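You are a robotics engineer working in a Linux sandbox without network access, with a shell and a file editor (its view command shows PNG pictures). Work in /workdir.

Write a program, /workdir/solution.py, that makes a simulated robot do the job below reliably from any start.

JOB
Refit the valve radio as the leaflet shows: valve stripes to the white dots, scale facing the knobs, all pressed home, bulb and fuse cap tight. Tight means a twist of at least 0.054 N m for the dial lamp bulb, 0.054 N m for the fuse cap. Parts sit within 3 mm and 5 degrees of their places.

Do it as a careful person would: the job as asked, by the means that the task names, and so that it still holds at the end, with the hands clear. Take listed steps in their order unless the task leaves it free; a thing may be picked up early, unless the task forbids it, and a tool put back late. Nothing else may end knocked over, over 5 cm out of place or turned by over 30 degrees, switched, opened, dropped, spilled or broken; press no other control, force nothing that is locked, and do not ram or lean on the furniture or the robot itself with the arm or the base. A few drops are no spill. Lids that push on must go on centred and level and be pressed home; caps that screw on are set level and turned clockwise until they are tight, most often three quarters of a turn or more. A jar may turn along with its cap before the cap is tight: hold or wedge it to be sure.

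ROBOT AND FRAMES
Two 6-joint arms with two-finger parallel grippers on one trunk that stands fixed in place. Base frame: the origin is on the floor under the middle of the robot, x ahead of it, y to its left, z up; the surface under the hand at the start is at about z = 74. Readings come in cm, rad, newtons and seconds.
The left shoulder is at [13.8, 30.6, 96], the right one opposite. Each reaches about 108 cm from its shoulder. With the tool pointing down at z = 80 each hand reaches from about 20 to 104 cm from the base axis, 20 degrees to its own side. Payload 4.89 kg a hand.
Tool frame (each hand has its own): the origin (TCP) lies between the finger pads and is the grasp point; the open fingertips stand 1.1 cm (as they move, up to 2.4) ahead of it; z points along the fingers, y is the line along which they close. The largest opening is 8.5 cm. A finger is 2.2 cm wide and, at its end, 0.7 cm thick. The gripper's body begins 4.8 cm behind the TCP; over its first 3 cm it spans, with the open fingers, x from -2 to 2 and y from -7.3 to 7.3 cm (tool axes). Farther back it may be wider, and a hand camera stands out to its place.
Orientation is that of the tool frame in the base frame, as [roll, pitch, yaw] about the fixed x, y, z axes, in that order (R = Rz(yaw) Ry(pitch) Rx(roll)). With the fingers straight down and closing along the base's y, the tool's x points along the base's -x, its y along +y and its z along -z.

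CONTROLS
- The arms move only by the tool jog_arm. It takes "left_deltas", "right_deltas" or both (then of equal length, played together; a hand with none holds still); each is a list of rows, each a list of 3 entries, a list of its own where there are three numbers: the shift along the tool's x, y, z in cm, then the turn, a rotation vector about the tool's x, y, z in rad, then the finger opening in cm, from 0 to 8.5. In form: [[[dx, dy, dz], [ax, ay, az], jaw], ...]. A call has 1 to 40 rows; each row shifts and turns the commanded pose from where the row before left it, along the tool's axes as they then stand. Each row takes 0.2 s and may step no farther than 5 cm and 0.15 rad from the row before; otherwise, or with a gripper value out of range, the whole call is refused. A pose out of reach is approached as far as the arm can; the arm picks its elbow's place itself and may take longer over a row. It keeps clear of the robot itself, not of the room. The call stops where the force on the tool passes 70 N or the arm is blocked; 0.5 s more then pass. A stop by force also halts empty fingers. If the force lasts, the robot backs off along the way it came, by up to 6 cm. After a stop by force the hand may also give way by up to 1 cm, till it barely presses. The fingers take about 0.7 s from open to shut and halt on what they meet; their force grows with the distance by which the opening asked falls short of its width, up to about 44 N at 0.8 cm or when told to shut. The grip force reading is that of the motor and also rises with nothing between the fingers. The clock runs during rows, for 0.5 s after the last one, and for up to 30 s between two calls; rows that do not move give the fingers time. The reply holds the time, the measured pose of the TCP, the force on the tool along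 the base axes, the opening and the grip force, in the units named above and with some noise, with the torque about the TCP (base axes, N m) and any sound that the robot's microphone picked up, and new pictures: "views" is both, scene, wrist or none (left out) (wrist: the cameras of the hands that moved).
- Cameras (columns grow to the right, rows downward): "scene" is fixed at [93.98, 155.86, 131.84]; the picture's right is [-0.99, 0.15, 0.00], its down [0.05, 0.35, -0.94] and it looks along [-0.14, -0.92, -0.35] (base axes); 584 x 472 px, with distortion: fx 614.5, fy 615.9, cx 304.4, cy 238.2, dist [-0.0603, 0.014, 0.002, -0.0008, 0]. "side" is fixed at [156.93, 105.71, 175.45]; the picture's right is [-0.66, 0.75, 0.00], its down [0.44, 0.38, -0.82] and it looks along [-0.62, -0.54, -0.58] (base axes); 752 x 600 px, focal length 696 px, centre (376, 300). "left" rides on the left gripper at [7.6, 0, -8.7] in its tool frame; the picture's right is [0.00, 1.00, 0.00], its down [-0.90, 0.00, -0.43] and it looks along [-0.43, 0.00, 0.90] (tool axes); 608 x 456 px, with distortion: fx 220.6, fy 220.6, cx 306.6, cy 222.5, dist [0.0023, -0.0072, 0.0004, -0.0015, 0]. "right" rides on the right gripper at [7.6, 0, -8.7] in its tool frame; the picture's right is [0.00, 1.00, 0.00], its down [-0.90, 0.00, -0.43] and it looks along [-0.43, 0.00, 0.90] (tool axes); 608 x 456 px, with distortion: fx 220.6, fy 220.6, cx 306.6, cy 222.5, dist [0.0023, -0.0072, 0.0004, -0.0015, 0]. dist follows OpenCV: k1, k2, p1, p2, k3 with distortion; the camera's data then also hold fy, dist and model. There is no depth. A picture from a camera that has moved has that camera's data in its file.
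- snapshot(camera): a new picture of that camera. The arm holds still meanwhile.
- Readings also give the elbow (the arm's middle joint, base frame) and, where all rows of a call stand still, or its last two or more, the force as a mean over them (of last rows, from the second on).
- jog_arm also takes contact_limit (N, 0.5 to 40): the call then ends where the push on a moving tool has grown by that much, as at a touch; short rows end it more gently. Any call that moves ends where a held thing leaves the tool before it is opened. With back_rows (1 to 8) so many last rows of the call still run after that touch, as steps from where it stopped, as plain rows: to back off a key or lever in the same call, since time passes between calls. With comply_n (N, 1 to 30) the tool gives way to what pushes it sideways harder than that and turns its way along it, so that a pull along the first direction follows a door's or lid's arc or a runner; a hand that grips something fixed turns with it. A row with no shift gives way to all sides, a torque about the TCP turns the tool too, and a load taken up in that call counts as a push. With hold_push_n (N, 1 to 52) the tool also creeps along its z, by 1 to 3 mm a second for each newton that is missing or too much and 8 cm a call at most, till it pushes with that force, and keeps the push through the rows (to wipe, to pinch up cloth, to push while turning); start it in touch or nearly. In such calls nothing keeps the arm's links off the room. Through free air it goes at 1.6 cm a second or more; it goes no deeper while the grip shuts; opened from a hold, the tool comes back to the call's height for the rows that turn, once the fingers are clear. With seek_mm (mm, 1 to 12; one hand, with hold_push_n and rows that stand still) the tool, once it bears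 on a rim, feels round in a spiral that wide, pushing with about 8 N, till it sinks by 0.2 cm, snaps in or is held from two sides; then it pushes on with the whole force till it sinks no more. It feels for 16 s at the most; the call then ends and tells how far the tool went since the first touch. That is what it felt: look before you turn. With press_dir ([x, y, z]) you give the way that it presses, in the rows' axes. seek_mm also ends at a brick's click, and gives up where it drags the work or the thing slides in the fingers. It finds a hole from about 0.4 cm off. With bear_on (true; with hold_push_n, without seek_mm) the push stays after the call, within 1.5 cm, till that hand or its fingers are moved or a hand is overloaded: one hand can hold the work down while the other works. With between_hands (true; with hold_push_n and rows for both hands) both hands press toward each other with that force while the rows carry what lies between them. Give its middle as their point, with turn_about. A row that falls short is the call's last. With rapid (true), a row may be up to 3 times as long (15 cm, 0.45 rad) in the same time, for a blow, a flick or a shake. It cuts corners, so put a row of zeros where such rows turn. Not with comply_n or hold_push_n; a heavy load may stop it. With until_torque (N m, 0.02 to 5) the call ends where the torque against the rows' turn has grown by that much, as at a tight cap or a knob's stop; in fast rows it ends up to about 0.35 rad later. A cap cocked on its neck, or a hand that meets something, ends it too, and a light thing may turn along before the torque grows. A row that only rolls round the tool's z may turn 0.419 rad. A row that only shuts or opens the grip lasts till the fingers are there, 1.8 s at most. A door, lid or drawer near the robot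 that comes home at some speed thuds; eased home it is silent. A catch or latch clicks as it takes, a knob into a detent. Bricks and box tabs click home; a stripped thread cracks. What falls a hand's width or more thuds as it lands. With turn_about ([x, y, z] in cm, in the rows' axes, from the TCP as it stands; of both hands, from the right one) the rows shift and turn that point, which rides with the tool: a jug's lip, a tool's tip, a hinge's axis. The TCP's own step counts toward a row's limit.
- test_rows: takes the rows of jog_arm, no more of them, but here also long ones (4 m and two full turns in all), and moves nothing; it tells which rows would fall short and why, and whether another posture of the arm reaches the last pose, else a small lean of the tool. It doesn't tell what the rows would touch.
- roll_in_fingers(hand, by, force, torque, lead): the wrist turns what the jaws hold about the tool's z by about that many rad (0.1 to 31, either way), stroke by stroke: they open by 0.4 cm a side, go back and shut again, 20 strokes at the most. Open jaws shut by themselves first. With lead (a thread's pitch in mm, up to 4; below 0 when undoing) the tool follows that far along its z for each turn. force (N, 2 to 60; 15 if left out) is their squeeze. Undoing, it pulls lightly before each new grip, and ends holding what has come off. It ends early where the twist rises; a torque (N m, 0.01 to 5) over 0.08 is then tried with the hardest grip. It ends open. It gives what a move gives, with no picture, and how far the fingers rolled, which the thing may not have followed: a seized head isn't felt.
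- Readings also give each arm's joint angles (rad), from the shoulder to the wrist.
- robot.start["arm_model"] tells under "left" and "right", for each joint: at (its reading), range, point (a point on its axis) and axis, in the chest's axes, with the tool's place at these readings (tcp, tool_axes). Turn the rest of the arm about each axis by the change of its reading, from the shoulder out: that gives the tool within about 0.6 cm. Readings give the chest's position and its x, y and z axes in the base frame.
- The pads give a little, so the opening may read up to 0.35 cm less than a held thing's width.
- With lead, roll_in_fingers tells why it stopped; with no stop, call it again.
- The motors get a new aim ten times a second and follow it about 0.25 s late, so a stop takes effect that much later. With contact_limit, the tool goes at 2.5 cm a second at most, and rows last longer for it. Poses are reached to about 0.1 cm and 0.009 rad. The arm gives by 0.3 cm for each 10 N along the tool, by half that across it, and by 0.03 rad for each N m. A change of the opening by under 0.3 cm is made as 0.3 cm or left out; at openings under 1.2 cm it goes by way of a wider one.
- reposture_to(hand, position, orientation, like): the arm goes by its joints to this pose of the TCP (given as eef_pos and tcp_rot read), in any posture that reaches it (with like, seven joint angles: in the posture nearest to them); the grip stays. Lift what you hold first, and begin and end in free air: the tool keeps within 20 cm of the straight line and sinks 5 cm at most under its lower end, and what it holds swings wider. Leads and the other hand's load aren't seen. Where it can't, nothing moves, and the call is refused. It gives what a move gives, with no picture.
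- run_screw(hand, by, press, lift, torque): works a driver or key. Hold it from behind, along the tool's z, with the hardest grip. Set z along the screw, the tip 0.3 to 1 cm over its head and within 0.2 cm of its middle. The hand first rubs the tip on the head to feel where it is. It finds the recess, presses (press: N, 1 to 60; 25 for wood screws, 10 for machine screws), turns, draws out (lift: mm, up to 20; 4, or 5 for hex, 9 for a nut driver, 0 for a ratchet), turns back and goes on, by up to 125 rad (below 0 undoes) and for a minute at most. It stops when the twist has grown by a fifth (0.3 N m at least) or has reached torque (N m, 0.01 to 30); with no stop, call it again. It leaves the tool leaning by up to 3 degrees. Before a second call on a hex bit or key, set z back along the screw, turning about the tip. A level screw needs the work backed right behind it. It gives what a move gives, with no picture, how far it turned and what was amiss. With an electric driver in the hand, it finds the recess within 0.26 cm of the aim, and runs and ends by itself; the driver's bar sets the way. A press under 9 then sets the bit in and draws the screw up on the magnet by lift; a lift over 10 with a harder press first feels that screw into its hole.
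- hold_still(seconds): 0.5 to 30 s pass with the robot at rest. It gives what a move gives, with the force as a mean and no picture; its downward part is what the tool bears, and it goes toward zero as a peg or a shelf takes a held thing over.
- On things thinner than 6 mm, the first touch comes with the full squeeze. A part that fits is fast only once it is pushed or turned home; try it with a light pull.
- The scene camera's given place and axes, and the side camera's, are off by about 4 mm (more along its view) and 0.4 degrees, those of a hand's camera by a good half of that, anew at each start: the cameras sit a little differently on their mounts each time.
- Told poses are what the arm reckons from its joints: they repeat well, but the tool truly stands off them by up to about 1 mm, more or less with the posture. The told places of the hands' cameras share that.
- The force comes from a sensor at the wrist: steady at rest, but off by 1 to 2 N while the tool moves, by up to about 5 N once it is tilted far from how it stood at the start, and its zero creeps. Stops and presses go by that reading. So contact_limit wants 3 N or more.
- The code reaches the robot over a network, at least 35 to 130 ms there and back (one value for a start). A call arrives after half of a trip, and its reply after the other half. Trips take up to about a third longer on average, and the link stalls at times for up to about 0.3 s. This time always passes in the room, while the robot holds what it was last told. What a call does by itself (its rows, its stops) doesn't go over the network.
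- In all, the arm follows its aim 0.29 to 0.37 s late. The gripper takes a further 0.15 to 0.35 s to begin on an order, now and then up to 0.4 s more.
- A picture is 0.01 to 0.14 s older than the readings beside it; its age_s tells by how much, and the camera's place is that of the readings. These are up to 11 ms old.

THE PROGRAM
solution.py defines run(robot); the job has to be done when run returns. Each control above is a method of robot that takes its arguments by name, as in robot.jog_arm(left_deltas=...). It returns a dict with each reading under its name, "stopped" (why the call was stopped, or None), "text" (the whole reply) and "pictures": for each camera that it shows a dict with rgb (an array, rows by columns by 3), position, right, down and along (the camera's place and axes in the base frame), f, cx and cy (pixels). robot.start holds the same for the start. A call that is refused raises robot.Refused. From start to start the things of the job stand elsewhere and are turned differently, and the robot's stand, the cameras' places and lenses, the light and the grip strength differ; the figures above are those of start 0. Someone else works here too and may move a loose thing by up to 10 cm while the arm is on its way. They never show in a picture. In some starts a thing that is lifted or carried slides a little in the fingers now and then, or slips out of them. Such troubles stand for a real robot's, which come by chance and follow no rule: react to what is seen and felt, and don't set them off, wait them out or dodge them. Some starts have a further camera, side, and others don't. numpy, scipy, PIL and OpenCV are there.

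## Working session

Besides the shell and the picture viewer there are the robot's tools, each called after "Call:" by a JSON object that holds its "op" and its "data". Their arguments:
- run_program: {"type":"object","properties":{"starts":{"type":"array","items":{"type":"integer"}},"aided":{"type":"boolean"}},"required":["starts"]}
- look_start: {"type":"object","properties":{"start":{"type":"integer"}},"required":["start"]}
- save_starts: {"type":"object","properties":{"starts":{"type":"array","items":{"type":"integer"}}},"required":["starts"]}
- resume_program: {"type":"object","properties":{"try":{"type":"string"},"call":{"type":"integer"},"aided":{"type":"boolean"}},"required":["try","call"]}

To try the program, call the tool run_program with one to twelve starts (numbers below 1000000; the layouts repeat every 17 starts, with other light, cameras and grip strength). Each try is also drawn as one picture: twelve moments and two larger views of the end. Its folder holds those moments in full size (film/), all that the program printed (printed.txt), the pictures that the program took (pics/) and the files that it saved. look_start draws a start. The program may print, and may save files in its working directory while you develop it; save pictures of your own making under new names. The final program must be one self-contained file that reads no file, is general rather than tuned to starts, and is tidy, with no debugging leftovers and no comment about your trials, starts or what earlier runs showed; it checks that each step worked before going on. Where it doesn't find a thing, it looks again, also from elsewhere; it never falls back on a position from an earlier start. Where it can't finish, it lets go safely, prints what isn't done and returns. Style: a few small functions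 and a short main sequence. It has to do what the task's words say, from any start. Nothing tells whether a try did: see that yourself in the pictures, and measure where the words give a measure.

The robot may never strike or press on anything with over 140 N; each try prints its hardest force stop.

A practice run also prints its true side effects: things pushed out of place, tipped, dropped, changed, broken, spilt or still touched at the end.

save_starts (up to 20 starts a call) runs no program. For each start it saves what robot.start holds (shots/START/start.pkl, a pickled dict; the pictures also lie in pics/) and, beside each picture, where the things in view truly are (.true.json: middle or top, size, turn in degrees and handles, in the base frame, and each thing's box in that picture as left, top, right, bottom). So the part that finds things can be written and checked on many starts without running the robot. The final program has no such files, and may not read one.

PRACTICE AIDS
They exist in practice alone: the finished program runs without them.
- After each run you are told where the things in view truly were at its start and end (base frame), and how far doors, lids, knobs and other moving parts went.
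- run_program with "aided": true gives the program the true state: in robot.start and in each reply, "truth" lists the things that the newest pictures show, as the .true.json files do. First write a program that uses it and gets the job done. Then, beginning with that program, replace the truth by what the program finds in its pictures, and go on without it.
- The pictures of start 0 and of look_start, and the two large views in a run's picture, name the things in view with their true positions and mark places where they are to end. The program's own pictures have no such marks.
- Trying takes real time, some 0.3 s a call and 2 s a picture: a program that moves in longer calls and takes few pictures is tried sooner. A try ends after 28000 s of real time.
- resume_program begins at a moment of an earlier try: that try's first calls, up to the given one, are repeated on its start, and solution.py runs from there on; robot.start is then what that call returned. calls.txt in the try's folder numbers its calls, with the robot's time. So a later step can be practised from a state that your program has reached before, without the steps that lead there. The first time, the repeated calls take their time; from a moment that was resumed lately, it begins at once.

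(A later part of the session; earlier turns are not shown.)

```bash
cd /workdir && wc -l src/*.py && cat mk.sh
```

```text
    84 src/10_geometry.py
    57 src/20_kinematics.py
    88 src/25_hand.py
   133 src/30_pictures.py
   149 src/35_models.py
   144 src/40_fitting.py
   237 src/45_finding.py
   134 src/50_solids.py
   153 src/55_planning.py
   185 src/60_bench.py
   175 src/65_looking.py
   429 src/70_handling.py
   132 src/80_main.py
  2100 total
#!/bin/bash
# ./mk.sh [options as python dict]  -> debug build;  ./mk.sh final -> clean build
if [ "$1" == "final" ]; then cat src/[0-8]*.py > solution.py; else
(cat src/[0-8]*.py; echo; echo; echo "OPT=dict($1)"; cat dbg.py $EXTRA) > solution.py; fi
python -c "import ast;ast.parse(open('solution.py').read())"
```

```bash
cd /workdir && cat src/10_geometry.py src/20_kinematics.py src/25_hand.py
```

```text
"""Refits the valve radio in the order of its leaflet. Lengths are in cm, poses are 4 x 4 matrices."""
import contextlib
import functools
import itertools
from dataclasses import dataclass, replace

import cv2
import numpy as np
from scipy.optimize import least_squares, minimize
from scipy.spatial.transform import Rotation

X, Y, Z = np.eye(3)
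TABLE_Z, TRAY_Z, RACK_Z, DECK_Z = 74.0, 76.2, 76.4, 78.6
TALL = 85.8  # no loose part in the rack reaches higher


class Trouble(Exception):
    """A step did not work out; the text tells how."""


class OutOfReach(Trouble):
    """The arm can't get there, and has not moved."""


# ---------------------------------------------------------------- poses

def unit(v):
    return np.asarray(v, float) / np.linalg.norm(v, axis=-1, keepdims=True)


def pose(position=(0, 0, 0), rotation=np.eye(3)):
    T = np.eye(4)
    T[:3, :3], T[:3, 3] = rotation, position
    return T


def shift(x=0.0, y=0.0, z=0.0):
    return pose((x, y, z))


def turn(vector):
    return pose(rotation=Rotation.from_rotvec(vector).as_matrix())


def flat(x, y, z, yaw):
    return shift(x, y, z) @ turn(Z * yaw)


def aimed(position, z_axis, x_hint):
    """The pose with this z axis whose x axis is nearest to the hint."""
    z = unit(z_axis)
    y = unit(np.cross(z, x_hint))
    return pose(position, np.c_[np.cross(y, z), y, z])


def inverse(T):
    return np.linalg.inv(T)


def apply(T, points):
    return np.asarray(points, float) @ T[:3, :3].T + T[:3, 3]


def rotvec(T):
    return Rotation.from_matrix(T[:3, :3]).as_rotvec()


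def gap(A, B):
    """Distance and angle between two poses."""
    return np.linalg.norm(A[:3, 3] - B[:3, 3]), np.linalg.norm(rotvec(inverse(A) @ B))


def compass(count):
    return np.arange(count) * 2 * np.pi / count


def heading(angle):
    return np.array([np.cos(angle), np.sin(angle), 0.0])


def yaw_of(T):
    return np.arctan2(T[1, 0], T[0, 0])


# ---------------------------------------------------------------- arm kinematics

UPPER_ARM, FOREARM, SIDE_STEP, WRIST, HAND = 42.5, 39.2, 13.4, 10.0, 24.2
ROLL_LIMIT = 3.0


def shoulder(side):
    """side is +1 for the left arm and -1 for the right one."""
    return np.array([6.0, 42.0 * side, 96.0])


def dot(a, b):
    return (a * b).sum(-1)


def arm_plane(azimuth):
    zero = np.zeros_like(azimuth)
    return np.stack([np.cos(azimuth), np.sin(azimuth), zero], -1), np.stack([-np.sin(azimuth), np.cos(azimuth), zero], -1)


def forward(side, joints):
    """Tool poses for rows of six joint angles, and the points elbow, forearm end, first and second wrist."""
    pan, lift, bend, pitch, swing, roll = np.asarray(joints).T[:, :, None]
    out, across = arm_plane(-side * pan[:, 0])
    elbow = shoulder(side) + UPPER_ARM * (np.sin(lift) * out + np.cos(lift) * Z)
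    end = elbow + FOREARM * (np.sin(lift + bend) * out + np.cos(lift + bend) * Z)
    lean = pitch - lift - bend
    link = np.cos(lean) * out + np.sin(lean) * Z
    z = (np.sin(lean) * out - np.cos(lean) * Z) * np.sin(swing) - side * across * np.cos(swing)
    x = -link * np.cos(roll) + side * np.cross(z, link) * np.sin(roll)
    first = end - side * SIDE_STEP * across
    second = first + WRIST * link
    tools = np.tile(np.eye(4), (len(z), 1, 1))
    tools[:, :3] = np.stack([x, np.cross(z, x), z, second + HAND * z], -1)
    return tools, (elbow, end, first, second)


def backward(side, tools):
    """Joint angles (elbow up) for a stack of tool poses, and whether each pose is within reach."""
    x, z = tools[:, :3, 0], tools[:, :3, 2]
    wrist = tools[:, :3, 3] - HAND * z - shoulder(side)
    radius = np.maximum(np.hypot(wrist[:, 0], wrist[:, 1]), SIDE_STEP)
    azimuth = np.arctan2(wrist[:, 1], wrist[:, 0]) + side * np.arcsin(SIDE_STEP / radius)
    out, across = arm_plane(azimuth)
    swing = np.arccos(np.clip(-side * dot(z, across), -1, 1))
    lean = np.arctan2(dot(z, out), -z[:, 2])
    link = np.cos(lean)[:, None] * out + np.sin(lean)[:, None] * Z
    u, v = dot(wrist - WRIST * link, out), (wrist - WRIST * link)[:, 2]
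    cosine = (u * u + v * v - UPPER_ARM ** 2 - FOREARM ** 2) / (2 * UPPER_ARM * FOREARM)
    bend = np.arccos(np.clip(cosine, -1, 1))
    lift = np.arctan2(u, v) - np.arctan2(FOREARM * np.sin(bend), UPPER_ARM + FOREARM * np.cos(bend))
    roll = np.arctan2(side * dot(np.cross(link, x), z), -dot(link, x))
    joints = np.stack([-side * azimuth, lift, bend, lean + lift + bend, swing, roll], -1)
    unfolded = (bend < 2.7) & (joints[:, 3] < 3.95) & (radius > 25)
    return joints, unfolded & (bend > 0.1) & (abs(roll) < ROLL_LIMIT) & (np.sin(swing) > 0.25)


# ---------------------------------------------------------------- moving one hand

def between(A, B, step=4.5, angle=0.14):
    """Poses on the straight way from A (left out) to B."""
    distance, turned = gap(A, B)
    count = int(max(1, np.ceil(distance / step), np.ceil(turned / angle)))
    rotation = rotvec(inverse(A) @ B)
    return [pose(A[:3, 3] + (B - A)[:3, 3] * k, (A @ turn(rotation * k))[:3, :3]) for k in np.arange(1, count + 1) / count]


class Hand:
    def __init__(self, robot, name):
        self.robot, self.name, self.side = robot, name, 1 if name == "left" else -1
        self.mount, self.grey = np.eye(4), None
        self.snaps = 0
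        self.read(robot.start)
        self.jaw, self.zero = self.opening, (self.force, self.torque)

    def read(self, reply):
        self.reply, self.stopped = reply, reply.get("stopped") or "out of reach" * ("out of reach" in reply["text"])
        self.snaps += "snap" in "".join(line for line in reply["text"].splitlines() if line.startswith("heard"))
        reading = lambda key: np.array(reply[f"{self.name}_{key}"], float)
        self.tool = pose(reading("eef_pos"), Rotation.from_euler("xyz", reading("tcp_rot")).as_matrix())
        self.opening, self.squeeze = float(reading("opening")), float(reading("grasp_force"))
        self.force, self.torque = reading("wrist_force"), reading("torque")

    def order(self, control, **arguments):
        try:
            self.read(getattr(self.robot, control)(**arguments))
        except self.robot.Refused as refusal:
            raise Trouble(f"the robot refused a move ({refusal})") from refusal
        if "leant on" in self.reply["text"]:
            self.read(self.robot.jog_arm(**{f"{self.name}_deltas": self.rows([shift(z=1.5) @ self.tool])}))
            raise Trouble("the arm touched something")

    def rows(self, poses):
        steps = [inverse(A) @ B for A, B in zip([self.tool] + poses, poses)]
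        return [[step[:3, 3].tolist(), rotvec(step).tolist(), min(float(self.jaw), 8.5)] for step in steps]

    def play(self, poses, **options):
        """Runs the tool through the poses; tells whether it got through without a stop."""
        poses = [T for A, B in zip([self.tool] + poses, poses) for T in between(A, B, 4.9, 0.148)]
        rows = self.rows(poses)
        for first in range(0, len(rows), 40):
            self.order("jog_arm", **{f"{self.name}_deltas": rows[first:first + 40]}, **options)
            if self.stopped:
                return False
        return True

    def line(self, goal, step=4.5, rest=0, **options):
        return self.play(between(self.tool, goal, step) + [goal] * rest, **options)

    def settle(self, goal):
        """Takes out what is left of the way to the goal."""
        for _ in range(3):
            distance, angle = gap(self.tool, goal)
            if distance < 0.06 and angle < 0.004:
                break
            self.line(pose(0.75 * goal[:3, 3] + 0.25 * self.tool[:3, 3], goal[:3, :3]), rest=1)

    def grip(self, jaw):
        self.jaw = max(jaw, 0.0)
        self.play([self.tool])

    def roll(self, angle):
        """One stroke of a screwing turn; gives how far the fingers got."""
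        self.order("roll_in_fingers", hand=self.name, by=angle, force=20, torque=0.07, lead=2)
        return self.reply["fingers rolled"]

    def tare(self):
        """Takes the readings at rest as those of a tool that touches nothing."""
        self.order("hold_still", seconds=0.5)
        self.zero = self.force, self.torque

    def bear(self, poses, force, **options):
        """Runs through the poses while pushing straight down."""
        return self.play(poses, hold_push_n=max(1.0, force + self.zero[0][2]), press_dir=(-self.tool[2, :3]).tolist(), **options)

    def seek(self):
        """Feels round for a hole under the held part; gives how far the tool sank after its first touch."""
        self.bear([self.tool] * 3, 10, seek_mm=4)
        return -self.reply.get(f"the {self.name} tool went since the first touch", (0, 0, 0))[2]

    def look(self):
        picture = self.robot.snapshot(camera=self.name)["pictures"][self.name]
        return View(picture, self, self.tool, self.opening)
```

```bash
cd /workdir && cat src/30_pictures.py src/35_models.py src/40_fitting.py
```

```text
# ---------------------------------------------------------------- pictures

CAMERA = pose((7.6, 0, -8.7), [[0, -0.902, -0.431], [1, 0, 0], [0, -0.431, 0.902]])


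def fingertip(opening):
    """How far the fingertips stand ahead of the TCP."""
    return np.sqrt(5.75 ** 2 - (opening / 2 - 0.57) ** 2) - 3.3


def corners(x, y, z):
    return np.array(list(itertools.product(x, y, z)), float)


def gripper_pieces(opening):
    """The gripper as convex pieces in the tool frame, slightly too large."""
    y, tip = opening / 2, fingertip(opening)
    pad = np.r_[corners((-1.2, 1.2), (y - 0.1, y + 0.95), (tip - 3.9, tip + 0.1)), corners((-1.0, 1.0), (y + 1.6,), (tip - 0.8, tip - 3.9))]
    link = np.r_[corners((-1.5, 1.5), (y, y + 1.5), (tip - 3.3,)), corners((-1.5, 1.5), (y + 3.4,), (tip - 4.6,)),
                 corners((-2.1, 2.1), (y - 0.2,), (tip - 4.0,)), corners((-2.1, 2.1), (0.5, 7.2), (-7.5, -9.0))]
    palm = corners((-3.3, 3.3), (-3.5, 3.5), (-6.0, -9.0))
    return [pad, link, pad * [1, -1, 1], link * [1, -1, 1], palm]


class View:
    """A picture freed of distortion. The hand that took it lends its mount correction and white balance."""

    def __init__(self, picture, hand, tool, opening):
        self.hand, self.tool, self.opening = hand, tool, opening
        self.told = pose(picture["position"], np.c_[picture["right"], picture["down"], picture["along"]])
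        self.focal = np.array([picture["f"], picture.get("fy", picture["f"])])
        self.centre = np.array([picture["cx"], picture["cy"]])
        K = np.array([[self.focal[0], 0, self.centre[0]], [0, self.focal[1], self.centre[1]], [0, 0, 1]])
        raw = np.asarray(picture["rgb"], np.float32)
        maps = cv2.initUndistortRectifyMap(K, np.asarray(picture.get("dist", np.zeros(5)), float), None, K,
                                           raw.shape[1::-1], cv2.CV_32FC1)
        self.rgb = cv2.remap(raw, *maps, cv2.INTER_CUBIC, borderMode=cv2.BORDER_REPLICATE)
        self.rgb = cv2.GaussianBlur(self.rgb, (0, 0), 0.55).clip(0, 255)
        self.hidden = np.ones(raw.shape[:2], np.uint8)
        self.hidden[4:-4, 4:-4] = 0
        for piece in gripper_pieces(opening):
            fill(self.hidden, self.project(apply(tool, piece)), 1)

    @property
    def camera(self):
        return self.told @ self.hand.mount

    def project(self, points):
        camera = self.camera
        local = (points - camera[:3, 3]) @ camera[:3, :3]
        return local[..., :2] / np.maximum(local[..., 2:], 0.3) * self.focal + self.centre

    def on_level(self, pixels, z):
        """Where the rays of these pixels meet the level z."""
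        camera = self.camera
        rays = np.c_[(np.asarray(pixels) - self.centre) / self.focal, np.ones(len(pixels))] @ camera[:3, :3].T
        return camera[:3, 3] + rays * ((z - camera[2, 3]) / np.minimum(rays[:, 2:], -1e-3))

    def shows(self, pixels):
        return sample(self.hidden, pixels, outside=1) == 0

    def tones(self, pixels):
        """Log brightness, redness and yellowness at these pixels, all zero for the bench's grey."""
        logs = np.log((sample(self.rgb, pixels) / self.hand.grey + 0.12) / 1.12)
        return logs @ np.float32([[1 / 3, 1, 0.5], [1 / 3, -1, 0.5], [1 / 3, 0, -1]])


def fill(image, pixels, value):
    hull = cv2.convexHull(np.round(np.clip(pixels, -5000, 5000) * 16).astype(np.int32))
    cv2.fillConvexPoly(image, hull, value, shift=4)


def sample(image, pixels, outside=0):
    """The picture's values at any array of pixel positions."""
    rows = np.asarray(pixels, np.float32).reshape(-1, 2)
    padded = np.pad(rows, ((0, 256 - len(rows) % 256), (0, 0))).reshape(-1, 256, 2)
    values = cv2.remap(image, padded, None, cv2.INTER_LINEAR, borderValue=(outside,) * 4)
    return values.reshape(-1, *image.shape[2:])[:len(rows)].reshape(pixels.shape[:-1] + image.shape[2:])


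def plane_points(frame, xs, ys):
    return frame[:3, 3] + xs[None, :, None] * frame[:3, 0] + ys[:, None, None] * frame[:3, 1]


def bench_grey(views, points):
    """The median of the nearly colourless among the colours at these points of the table."""
    pixels = np.concatenate([sample(view.rgb, view.project(points))[view.shows(view.project(points))] for view in views]) + 1
    grey = np.median(pixels, 0)
    for width in (0.25, 0.12, 0.06):
        ratio = np.log(pixels / grey)
        grey = np.median(pixels[(np.ptp(ratio, axis=1) < width) & (abs(ratio[:, 1]) < 0.5)], 0)
    return grey


# For each material: the spreads of its redness and yellowness, and a line of its tones from shaded to lit.
COLOURS = {
    "table": ((0.016, 0.02), (-0.55, 0.0, 0.01), (0.15, 0.0, 0.0)),
    "paper": ((0.016, 0.02), (0.15, 0.012, 0.035), (0.6, 0.012, 0.035)),
    "wood": ((0.03, 0.04), (-0.6, 0.22, 0.42), (0.4, 0.18, 0.39)),
    "black": ((0.035, 0.045), (-1.7, 0.05, 0.08), (-0.6, 0.01, -0.02)),
    "dusk": ((0.045, 0.09), (-1.8, 0.22, 0.44), (-1.0, 0.18, 0.33)),
    "grey": ((0.016, 0.018), (-0.3, -0.023, -0.055), (0.25, -0.033, -0.072)),
    "silver": ((0.02, 0.025), (0.35, -0.016, -0.04), (0.7, -0.02, -0.065), (0.95, -0.055, -0.14)),
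    "brass": ((0.02, 0.04), (-0.2, 0.07, 0.26), (0.6, 0.04, 0.15)),
    "ochre": ((0.025, 0.07), (-0.5, 0.17, 0.65), (0.3, 0.14, 0.58)),
    "brown": ((0.045, 0.06), (-1.05, 0.35, 0.58), (-0.8, 0.32, 0.34), (-0.15, 0.14, 0.08)),
    "red": ((0.1, 0.09), (-0.9, 0.97, 0.61), (-0.45, 0.98, 0.57), (0.0, 0.65, 0.33)),
    "gold": ((0.03, 0.11), (-0.9, 0.21, 0.98), (0.3, 0.17, 0.93)),
    "amber": ((0.035, 0.2), (-0.5, 0.31, 1.0), (0.35, 0.26, 0.85)),
    "blue": ((0.06, 0.07), (-1.05, -0.04, -0.24), (-0.4, -0.38, -0.7), (0.2, -0.2, -0.45)),
    "green": ((0.08, 0.05), (-1.2, -0.32, 0.32), (-0.5, -0.5, 0.09), (0.3, -0.2, 0.0)),
}


def colour_odds(tones):
    """For each tone, the odds of the materials in COLOURS (last axis)."""
    likeness = []
    for spread, *line in COLOURS.values():
        scale, misses = np.float32([0.15, *spread]), []
        for start, end in zip(np.float32(line), np.float32(line[1:])):
            span, offset = (end - start) / scale, (tones - start) / scale
            miss = offset - np.clip(offset @ span / (span @ span), 0, 1)[..., None] * span
            misses.append(np.einsum("...i,...i", miss, miss))
        likeness.append((1 + np.min(misses, 0) / 6) ** -4)
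    likeness = np.stack(likeness, -1)
    return likeness / (likeness.sum(-1, keepdims=True) + 0.01)


def odds_of(odds, materials):
    """The odds of any of the materials that the text names."""
    return sum(odds[..., list(COLOURS).index(name)].astype(np.float32) for name in materials.split())


# ---------------------------------------------------------------- shapes

def lathe(profile, x=0.0, y=0.0, sides=32):
    """The corners of a round convex piece, from its (z, radius) profile."""
    return np.array([(x + r * np.cos(a), y + r * np.sin(a), z) for z, r in profile for a in compass(sides)])


def faces(x, y, z, bevel=0.0):
    """A block as six pieces, so that its inner edges count too."""
    spans = [(low + bevel, high - bevel) for low, high in (x, y, z)]
    return [corners(*spans[:axis], (end,), *spans[axis + 1:]) for axis in range(3) for end in (x, y, z)[axis]]


def patch(x, y, width, depth):
    return corners((x - width / 2, x + width / 2), (y - depth / 2, y + depth / 2), (0,))


def disc(x, y, radius):
    return lathe([(0, radius)], x, y)


def area(x, y, width, depth, step=0.25):
    """Points that fill a rectangle."""
    spread = lambda middle, size: middle + np.linspace(-size / 2, size / 2, int(size / step) + 2)
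    return corners(spread(x, width), spread(y, depth), (0,))


def border(x, y, width, depth):
    points = area(x, y, width, depth)
    return points[np.maximum(abs(points[:, 0] - x) / width, abs(points[:, 1] - y) / depth) > 0.499]


def spots(places, radius):
    return np.concatenate([lathe([(0, radius), (0, radius / 2)], x, y, 12) for x, y in places])


def rings(places, radius):
    return np.concatenate([disc(x, y, radius) for x, y in places])


# ---------------------------------------------------------------- the parts

PIN = 1.3


@dataclass(eq=False)
class Kind:
    """A part's shape. Its frame has the origin at the foot and z up its axis; a valve's stripe faces -y."""
    pieces: list
    half: tuple  # half widths along x and y
    bands: tuple  # the sides: (materials, from z, to z)
    top: tuple  # the end: (materials, radius of a ring that has them)
    grip: tuple  # the stretch of the axis that the pads may hold
    symmetry: int = 0  # how many rolls are alike; 0 for any
    pins: tuple = ()
    square: bool = False
    widths: tuple = None  # where the pads hold it, along x, y and z
    foot: tuple = ()  # like top, for a part that can stand on its head
    skin: str = ""  # the materials by which a part without bands is known when it lies

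    def __post_init__(self):
        self.height = max(piece[:, 2].max() for piece in self.pieces)
        self.widths = (*(self.widths or 2 * np.array(self.half)), self.height)


def pinned(body, pins, **rest):
    return Kind(body + [lathe([(0, 0.07), (0.15, 0.12), (PIN, 0.12)], x, y, 8) for x, y in pins], pins=pins, **rest)


def valve(base, glass, radius, height):
    body = [lathe([(PIN, 1.42), (3.3, 1.42)]),
            lathe([(3.3, radius - 0.1), (3.55, radius), (height - 1.15, radius), (height - 0.4, 0.73 * radius), (height, 0.27)])]
    return pinned(body, ((0, 0.95), (0, -0.65), (0.8, 0), (-0.8, 0)), half=(radius, radius), symmetry=1,
                  bands=((base, PIN, 3.3), (glass, 3.3, height - 0.5)), top=((glass, 0.6),), grip=(1.6, height - 1.15))


BLACK, METAL = "black dusk", "table grey silver paper brass"
KINDS = {
    "mixer": valve(BLACK, "red", 1.32, 7.28),
    "detector": valve(BLACK, "gold", 1.32, 7.28),
    "amplifier": valve(BLACK, "grey", 1.32, 7.28),
    "output": valve("brown", BLACK, 1.47, 8.45),
    "rectifier": valve("brown", METAL, 1.49, 9.08),
    "capacitor": pinned([lathe([(PIN, 1.53), (6.95, 1.53), (7.05, 1.43)])], ((0.6, 0), (-0.6, 0)), half=(1.53, 1.53),
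                        bands=(("blue", PIN, 7.05),), top=((METAL, 0.7),), grip=(2.0, 6.9), symmetry=2,
                        foot=(("blue black", 1.2),)),
    "coil can": pinned(faces((-1.48, 1.48), (-1.48, 1.48), (PIN, 6.75), 0.1), tuple(itertools.product((0.7, -0.7), repeat=2)),
                       half=(1.48, 1.48), bands=(("silver grey", PIN, 6.75),), top=(("silver grey", 1.0),), grip=(2.0, 6.7),
                       symmetry=4, square=True, foot=(("silver grey", 1.3),)),
    "plug": pinned(faces((-1.37, 1.37), (-1.0, 1.0), (PIN, 3.4), 0.1), ((0.45, 0), (-0.45, 0)), half=(1.37, 1.0),
                   bands=(("green", PIN, 3.4),), top=(("green", 0.6),), grip=(1.5, 3.3), symmetry=2, square=True,
                   foot=(("green", 0.85),)),
    "bulb": Kind([lathe([(0, 0.25), (0.1, 0.36), (0.95, 0.36)]), lathe([(0.95, 0.57), (2.4, 0.65), (2.87, 0.25)])],
                 half=(0.62, 0.62), bands=(("amber", 0.95, 2.7),), top=(("amber", 0.3),), grip=(1.2, 2.5)),
    "aerial": pinned([lathe([(PIN, 0.75), (4.24, 0.75)]), lathe([(4.24, 0.44), (9.6, 0.44)]), lathe([(9.6, 0.52), (10.0, 0.52)])],
                     ((0, 0),), half=(0.75, 0.75), bands=((BLACK + " brown", PIN, 4.24),), top=(), grip=(4.6, 9.4),
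                     widths=(1.0, 1.0)),
    "screening can": Kind([lathe([(0, 2.0), (6.34, 2.0), (6.68, 1.71)]), lathe([(6.69, 0.88)])], half=(2.0, 2.0),
                          bands=(), top=((METAL, 1.3), (BLACK, 0.5)), grip=(2.0, 6.3),
                          foot=((BLACK + " table", 1.2),), skin=METAL),
    "knob": Kind([lathe([(0, 1.52), (1.56, 1.52), (1.78, 1.32)]), lathe([(1.79, 0.9)]), lathe([(-0.01, 0.32)])], half=(1.52, 1.52),
                 bands=(), top=(("brass", 1.12), ("ochre wood", 0.5)), grip=(0.2, 1.56), foot=(("brass", 1.12), ("brass", 0.65)), skin="brass"),
    "fuse cap": Kind([lathe([(0, 1.11), (2.35, 1.11)]), lathe([(2.36, 1.04)]), lathe([(-0.01, 0.85)])], half=(1.11, 1.11),
                     bands=((BLACK, 0, 2.35),), top=(("black table grey", 0.6),), grip=(0.5, 2.35), foot=((BLACK, 0.6),)),
    "fuse": Kind([lathe([(0, 0.29), (3.2, 0.29)]), lathe([(3.21, 0.28)])], half=(0.29, 0.29),
                 bands=(), top=(), grip=(0.5, 3.2), skin="paper silver brass"),
    "scale": Kind(faces((-9.9, 9.9), (-0.2, 0.2), (0, 10.0)), half=(9.9, 0.2), bands=(), top=(), grip=(5.0, 10.0),
                  symmetry=1, square=True),
}

# The deck's frame: x along the valve row toward the mixer, y from the knobs to the scale, z = 0 on the deck.
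VALVE_X = {"rectifier": -13.0, "output": -6.5, "detector": 0.0, "amplifier": 6.5, "mixer": 13.0}
VALVE_Y = -1.25
PLATES = [(-4.8, 5.2), (2.5, 5.2), (9.0, 5.2)]
FUSE_HOLDER, LAMP_HOLDER, SHAFTS = (-14.0, -8.0), (15.0, 5.2), [(0.0, -8.2), (6.5, -8.2), (13.0, -8.2)]
DECK_MARKS = ([disc(x, VALVE_Y, 1.54) for x in (-13.0, -6.5, 0.0)] + [patch(x, y, 3.4, 3.4) for x, y in PLATES]
              + [patch(-7.5, -8.0, 3.2, 2.4), patch(-15.0, 9.5, 2.2, 2.2)]
              + [patch(x, -4.6, 4.4, 1.0) for x in VALVE_X.values()] + [disc(x, -3.55, 0.22) for x in VALVE_X.values()])
BROWN_PLACES = PLATES + [(x, VALVE_Y) for x in (-13.0, -6.5, 0.0)] + [(-7.5, -8.0)]
DECK_LOOK = [("brown", DECK_Z, spots(BROWN_PLACES, 1.1), 1.0), ("brown", DECK_Z, rings(BROWN_PLACES, 2.9), -1.0),
             ("red", DECK_Z, area(13, -4.6, 3.6, 0.4), 0.3), ("gold amber ochre", DECK_Z, area(0, -4.6, 3.6, 0.4), 0.3)]

# The rack is the wooden tray with the holes, the tray the one with the scale. Their frames lie in the middle of their tops.
RACK_HOLES = [(x, y) for x in (6.3, 0.0, -6.3) for y in (-3.5, 4.0, 11.5) if (x, y) != (-6.3, 11.5)]
RACK_FLAT = (-3.0, -8.5, 0.0)
AERIAL_HOLE, PLUG_HOLE, BULB_HOLE = (-6.3, 11.5), (2.0, -11.0), (-6.0, -5.0)
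KNOB_PLACES = [(-6.0, 5.5), (-0.5, 5.5), (-3.5, 0.25)]
CAN_PLACES, FUSE_PLACE, CAP_PLACE, SCALE_PLACE = [(-6.0, 11.5), (0.0, 11.5)], (-1.0, -5.0), (-3.5, -11.0), (5.2, 0.0)
RACK_MARKS = [disc(x, y, 1.08) for x, y in RACK_HOLES] + [disc(*PLUG_HOLE, 0.72), patch(0, 0, 18, 30) + [0, 0, -0.01]]
TRAY_MARKS = [disc(*BULB_HOLE, 0.5), patch(0, 0, 18, 30)]


def wood_look(z, width, depth):
    return [("wood", z, area(0, 0, width - 1, depth - 1, 0.5), 0.3), ("wood", z, border(0, 0, width - 1.5, depth - 1.5), 0.4),
            ("wood", z, border(0, 0, width + 1.5, depth + 1.5), -0.7)]


RACK_LOOK = wood_look(RACK_Z, 18, 30) + [("wood", RACK_Z, spots(RACK_HOLES, 0.7), -0.7), ("wood", RACK_Z, rings(RACK_HOLES, 2.4), 0.7)]
TRAY_LOOK = wood_look(TRAY_Z, 18, 30) + [("wood", 78.0, spots(KNOB_PLACES + [CAP_PLACE], 0.9), -0.7),
                                          ("wood", TRAY_Z, area(-3.5, -5, 8, 4), 0.7)]
SPARE_LOOK, SPARE_MARKS = wood_look(TRAY_Z, 15, 28), [patch(0, 0, 15, 28)]

LEAFLET_SHEET = turn(X * np.radians(57))
LEAFLET_MARKS = [apply(LEAFLET_SHEET, patch(0, 15, 42, 30))]
LEAFLET_LOOK = ([("paper", TABLE_Z, area(0, 1.5, 40, 1), 1.0), ("paper", TABLE_Z, area(0, -2, 40, 1), -1.0)]
                + [("paper", TABLE_Z + z, area(side * x, 0.65 * z, 0.5, 1), weight)
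                   for z in (0, 8, 16) for side in (1, -1) for x, weight in ((20, 0.15), (23, -0.15))])


# ---------------------------------------------------------------- fitting models to pictures

def in_sight(view, points, solids):
    """Which of the points no solid hides from the camera."""
    runs = np.array([0.7, 1.5, 2.5, 4.0, 6.0, 9.0])[:, None]
    return (distances(solids, points + runs[..., None] * unit(view.camera[:3, 3] - points), 1.0) > 0.04 * runs).all(0)


def outline(view, pieces, T, spacing=2.5):
    """Model points on the outlines that the view shows, with their outward normals in the picture."""
    cover, eye, found = view.hidden.copy(), apply(inverse(T), view.camera[:3, 3]), []
    for vertices in sorted(pieces, key=lambda piece: np.linalg.norm(piece.mean(0) - eye)):
        pixels = view.project(apply(T, vertices))
        ring = cv2.convexHull(pixels.astype(np.float32), returnPoints=False)[:, 0]
        ring = np.r_[ring, ring[0]]
        sides = np.diff(pixels[ring], axis=0) + 1e-9
        run = np.r_[0, np.cumsum(np.linalg.norm(sides, axis=1))]
        if 6 < run[-1] < 4000:
            at = np.arange(spacing / 2, run[-1], spacing)
            points = np.stack([np.interp(at, run, vertices[ring, axis]) for axis in range(3)], -1)
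            normals = unit(sides[np.searchsorted(run, at) - 1][:, ::-1] * [1, -1])
            spots = view.project(apply(T, points))
            free = (sample(cover, spots + 1.5 * normals, 1) == 0) & (sample(cover, spots - 1.5 * normals, 1) == 0)
            found.append((points[free], normals[free]))
        if np.ptp(vertices[:, 2]) > 0 or np.ptp(vertices[:, 0]) < 10:
            fill(cover, pixels, 1)
    return [np.concatenate(column) for column in zip(*found)] if found else (np.zeros((0, 3)), np.zeros((0, 2)))


def nearest_edges(view, pixels, normals, reach):
    """The edge next to each pixel along its normal, and a weight for its contrast."""
    steps = np.arange(-reach - 1.5, reach + 1.6, 0.5)
    line = pixels[:, None] + steps[None, :, None] * normals[:, None]
    along = (normals[:, ::-1] * [1, -1])[:, None]
    profile = np.sqrt(sum(sample(view.rgb, line + k * along) for k in (-1, 0, 1)) / 3 / view.hand.grey + 0.05)
    slope = np.linalg.norm(profile[:, 3:] - profile[:, :-3], axis=2)
    middle = (steps[3:] + steps[:-3]) / 2
    before, here, after = slope[:, :-2], slope[:, 1:-1], slope[:, 2:]
    merit = np.sqrt(here) * ((here > before) & (here >= after)) * np.exp(-(middle[1:-1] / reach) ** 2)
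    pick = np.arange(len(pixels)), merit.argmax(1)
    nudge = 0.25 * (before - after)[pick] / np.minimum((before - 2 * here + after)[pick], -1e-6)
    weight = np.clip((here[pick] - 0.03) / 0.08, 0, 1) * (merit[pick] > 0)
    return pixels + (middle[1:-1][pick[1]] + nudge.clip(-0.5, 0.5))[:, None] * normals, weight


def fit_edges(views, pieces, place, slack, reaches=(6, 4, 2.5, 2), solids=()):
    """Finds the numbers n for which the model at place(n, view) lies on the pictures' edges.

    slack tells how far each number may be from zero. Also gives the share of the outline that met an edge."""
    numbers, share = np.zeros(len(slack)), 0.0
    for reach in reaches:
        marks = []
        for view in views:
            T = place(numbers, view)
            points, normals = outline(view, pieces, T)
            seen = in_sight(view, apply(T, points), solids) if len(solids) else slice(None)
            points, normals = points[seen], normals[seen]
            if len(points) > 8:
                marks.append((view, points, normals, *nearest_edges(view, view.project(apply(T, points)), normals, reach)))
        if not marks:
            return numbers, 0.0
        weights = np.concatenate([mark[4] for mark in marks])

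        def misses(n):
            return np.concatenate([dot(view.project(apply(place(n, view), points)) - edges, normals)
                                   for view, points, normals, edges, _ in marks])

        for _ in range(4):
            miss = misses(numbers)
            slopes = np.stack([misses(numbers + 1e-4 * e) - miss for e in np.eye(len(slack))], 1) / 1e-4
            weighted = slopes.T * weights / (1 + (miss / (0.3 * reach)) ** 2)
            prior = 1 / np.asarray(slack, float) ** 2
            numbers = numbers - np.linalg.solve(weighted @ slopes + np.diag(prior), weighted @ miss + prior * numbers)
        share = np.mean((abs(misses(numbers)) < 1.0) & (weights > 0.2))
    return numbers, share


def edge_support(view, pieces, T):
    """How much of the outline, above all of its stretches that run across the picture, lies on edges."""
    points, normals = outline(view, pieces, T, 1.5)
    if not len(points):
        return 0.0
    pixels = view.project(apply(T, points))
    edges, weights = nearest_edges(view, pixels, normals, 2)
    return np.average(weights * np.exp(-(dot(edges - pixels, normals) / 1.3) ** 2), weights=normals[:, 1] ** 2 + 1e-3)


def nudged(T, n):
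    """T moved on its level by n = (x, y, yaw)."""
    return shift(*T[:3, 3]) @ flat(n[0], n[1], 0, n[2]) @ pose(rotation=T[:3, :3])


def fit_flat(views, pieces, T, reaches=(6, 4, 2.5, 2), solids=(), slack=(1.0, 1.0, 0.3)):
    """Refines the pose of a thing that rests on a level surface."""
    n, share = fit_edges(views, pieces, lambda n, view: nudged(T, n), slack, reaches, solids)
    return nudged(T, n), share


class Chart:
    """The odds of the materials on level planes round a place, merged from several views."""

    def __init__(self, views, middle, reach, cell=0.25):
        self.views, self.cell, self.levels = views, cell, {}
        self.xs, self.ys = (middle[axis] + np.arange(-reach, reach, cell) for axis in range(2))

    def holds(self, T):
        return T is not None and self.xs[0] < T[0, 3] < self.xs[-1] and self.ys[0] < T[1, 3] < self.ys[-1]

    def odds(self, z, colour):
        z = round(z, 1)
        if z not in self.levels:
            points = plane_points(shift(z=z), self.xs, self.ys).astype(np.float32)
            total, weights = np.zeros(points.shape[:2] + (len(COLOURS),), np.float32), np.full(points.shape[:2], 1e-3, np.float32)
            for view in self.views:
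                rays, pixels = view.camera[:3, 3] - points, view.project(points)
                weight = (rays[..., 2] ** 2 / dot(rays, rays)) ** 4 * (30 / rays[..., 2]) ** 2
                seen = view.shows(pixels) & (weight > 0.003)
                if seen.any():
                    total[seen] += colour_odds(view.tones(pixels[seen])) * weight[seen, None]
                    weights[seen] += weight[seen]
            self.levels[z] = (total / weights[..., None]).astype(np.float16)
        return odds_of(self.levels[z], colour)

    def match(self, look, yaws, count=1, apart=3.0, allowed=True):
        """The best (score, x, y, yaw) for a look: a list of (colour, level, points, weight)."""
        radius = int(max(np.linalg.norm(term[2], axis=1).max() for term in look) / self.cell) + 2
        maps = {term[:2]: self.odds(term[1], term[0]) for term in look}
        scores = []
        for yaw in yaws:
            kernels = {key: np.zeros((2 * radius + 1,) * 2, np.float32) for key in maps}
            for colour, z, points, weight in look:
                column, row = np.round(apply(turn(Z * yaw), points)[:, :2] / self.cell + radius).astype(int).T
                np.add.at(kernels[colour, z], (row, column), weight / len(points))
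            scores.append(sum(cv2.filter2D(maps[key], -1, kernels[key], borderType=cv2.BORDER_CONSTANT) for key in maps))
        best, best_yaw = np.max(scores, 0), np.asarray(yaws)[np.argmax(scores, 0)]
        best[~np.broadcast_to(allowed, best.shape)] = -1
        found = []
        for _ in range(count):
            row, column = np.unravel_index(best.argmax(), best.shape)
            found.append((best[row, column], self.xs[column], self.ys[row], best_yaw[row, column]))
            best[np.hypot(*np.meshgrid(self.xs - self.xs[column], self.ys - self.ys[row])) < apart] = -1
        return found
```

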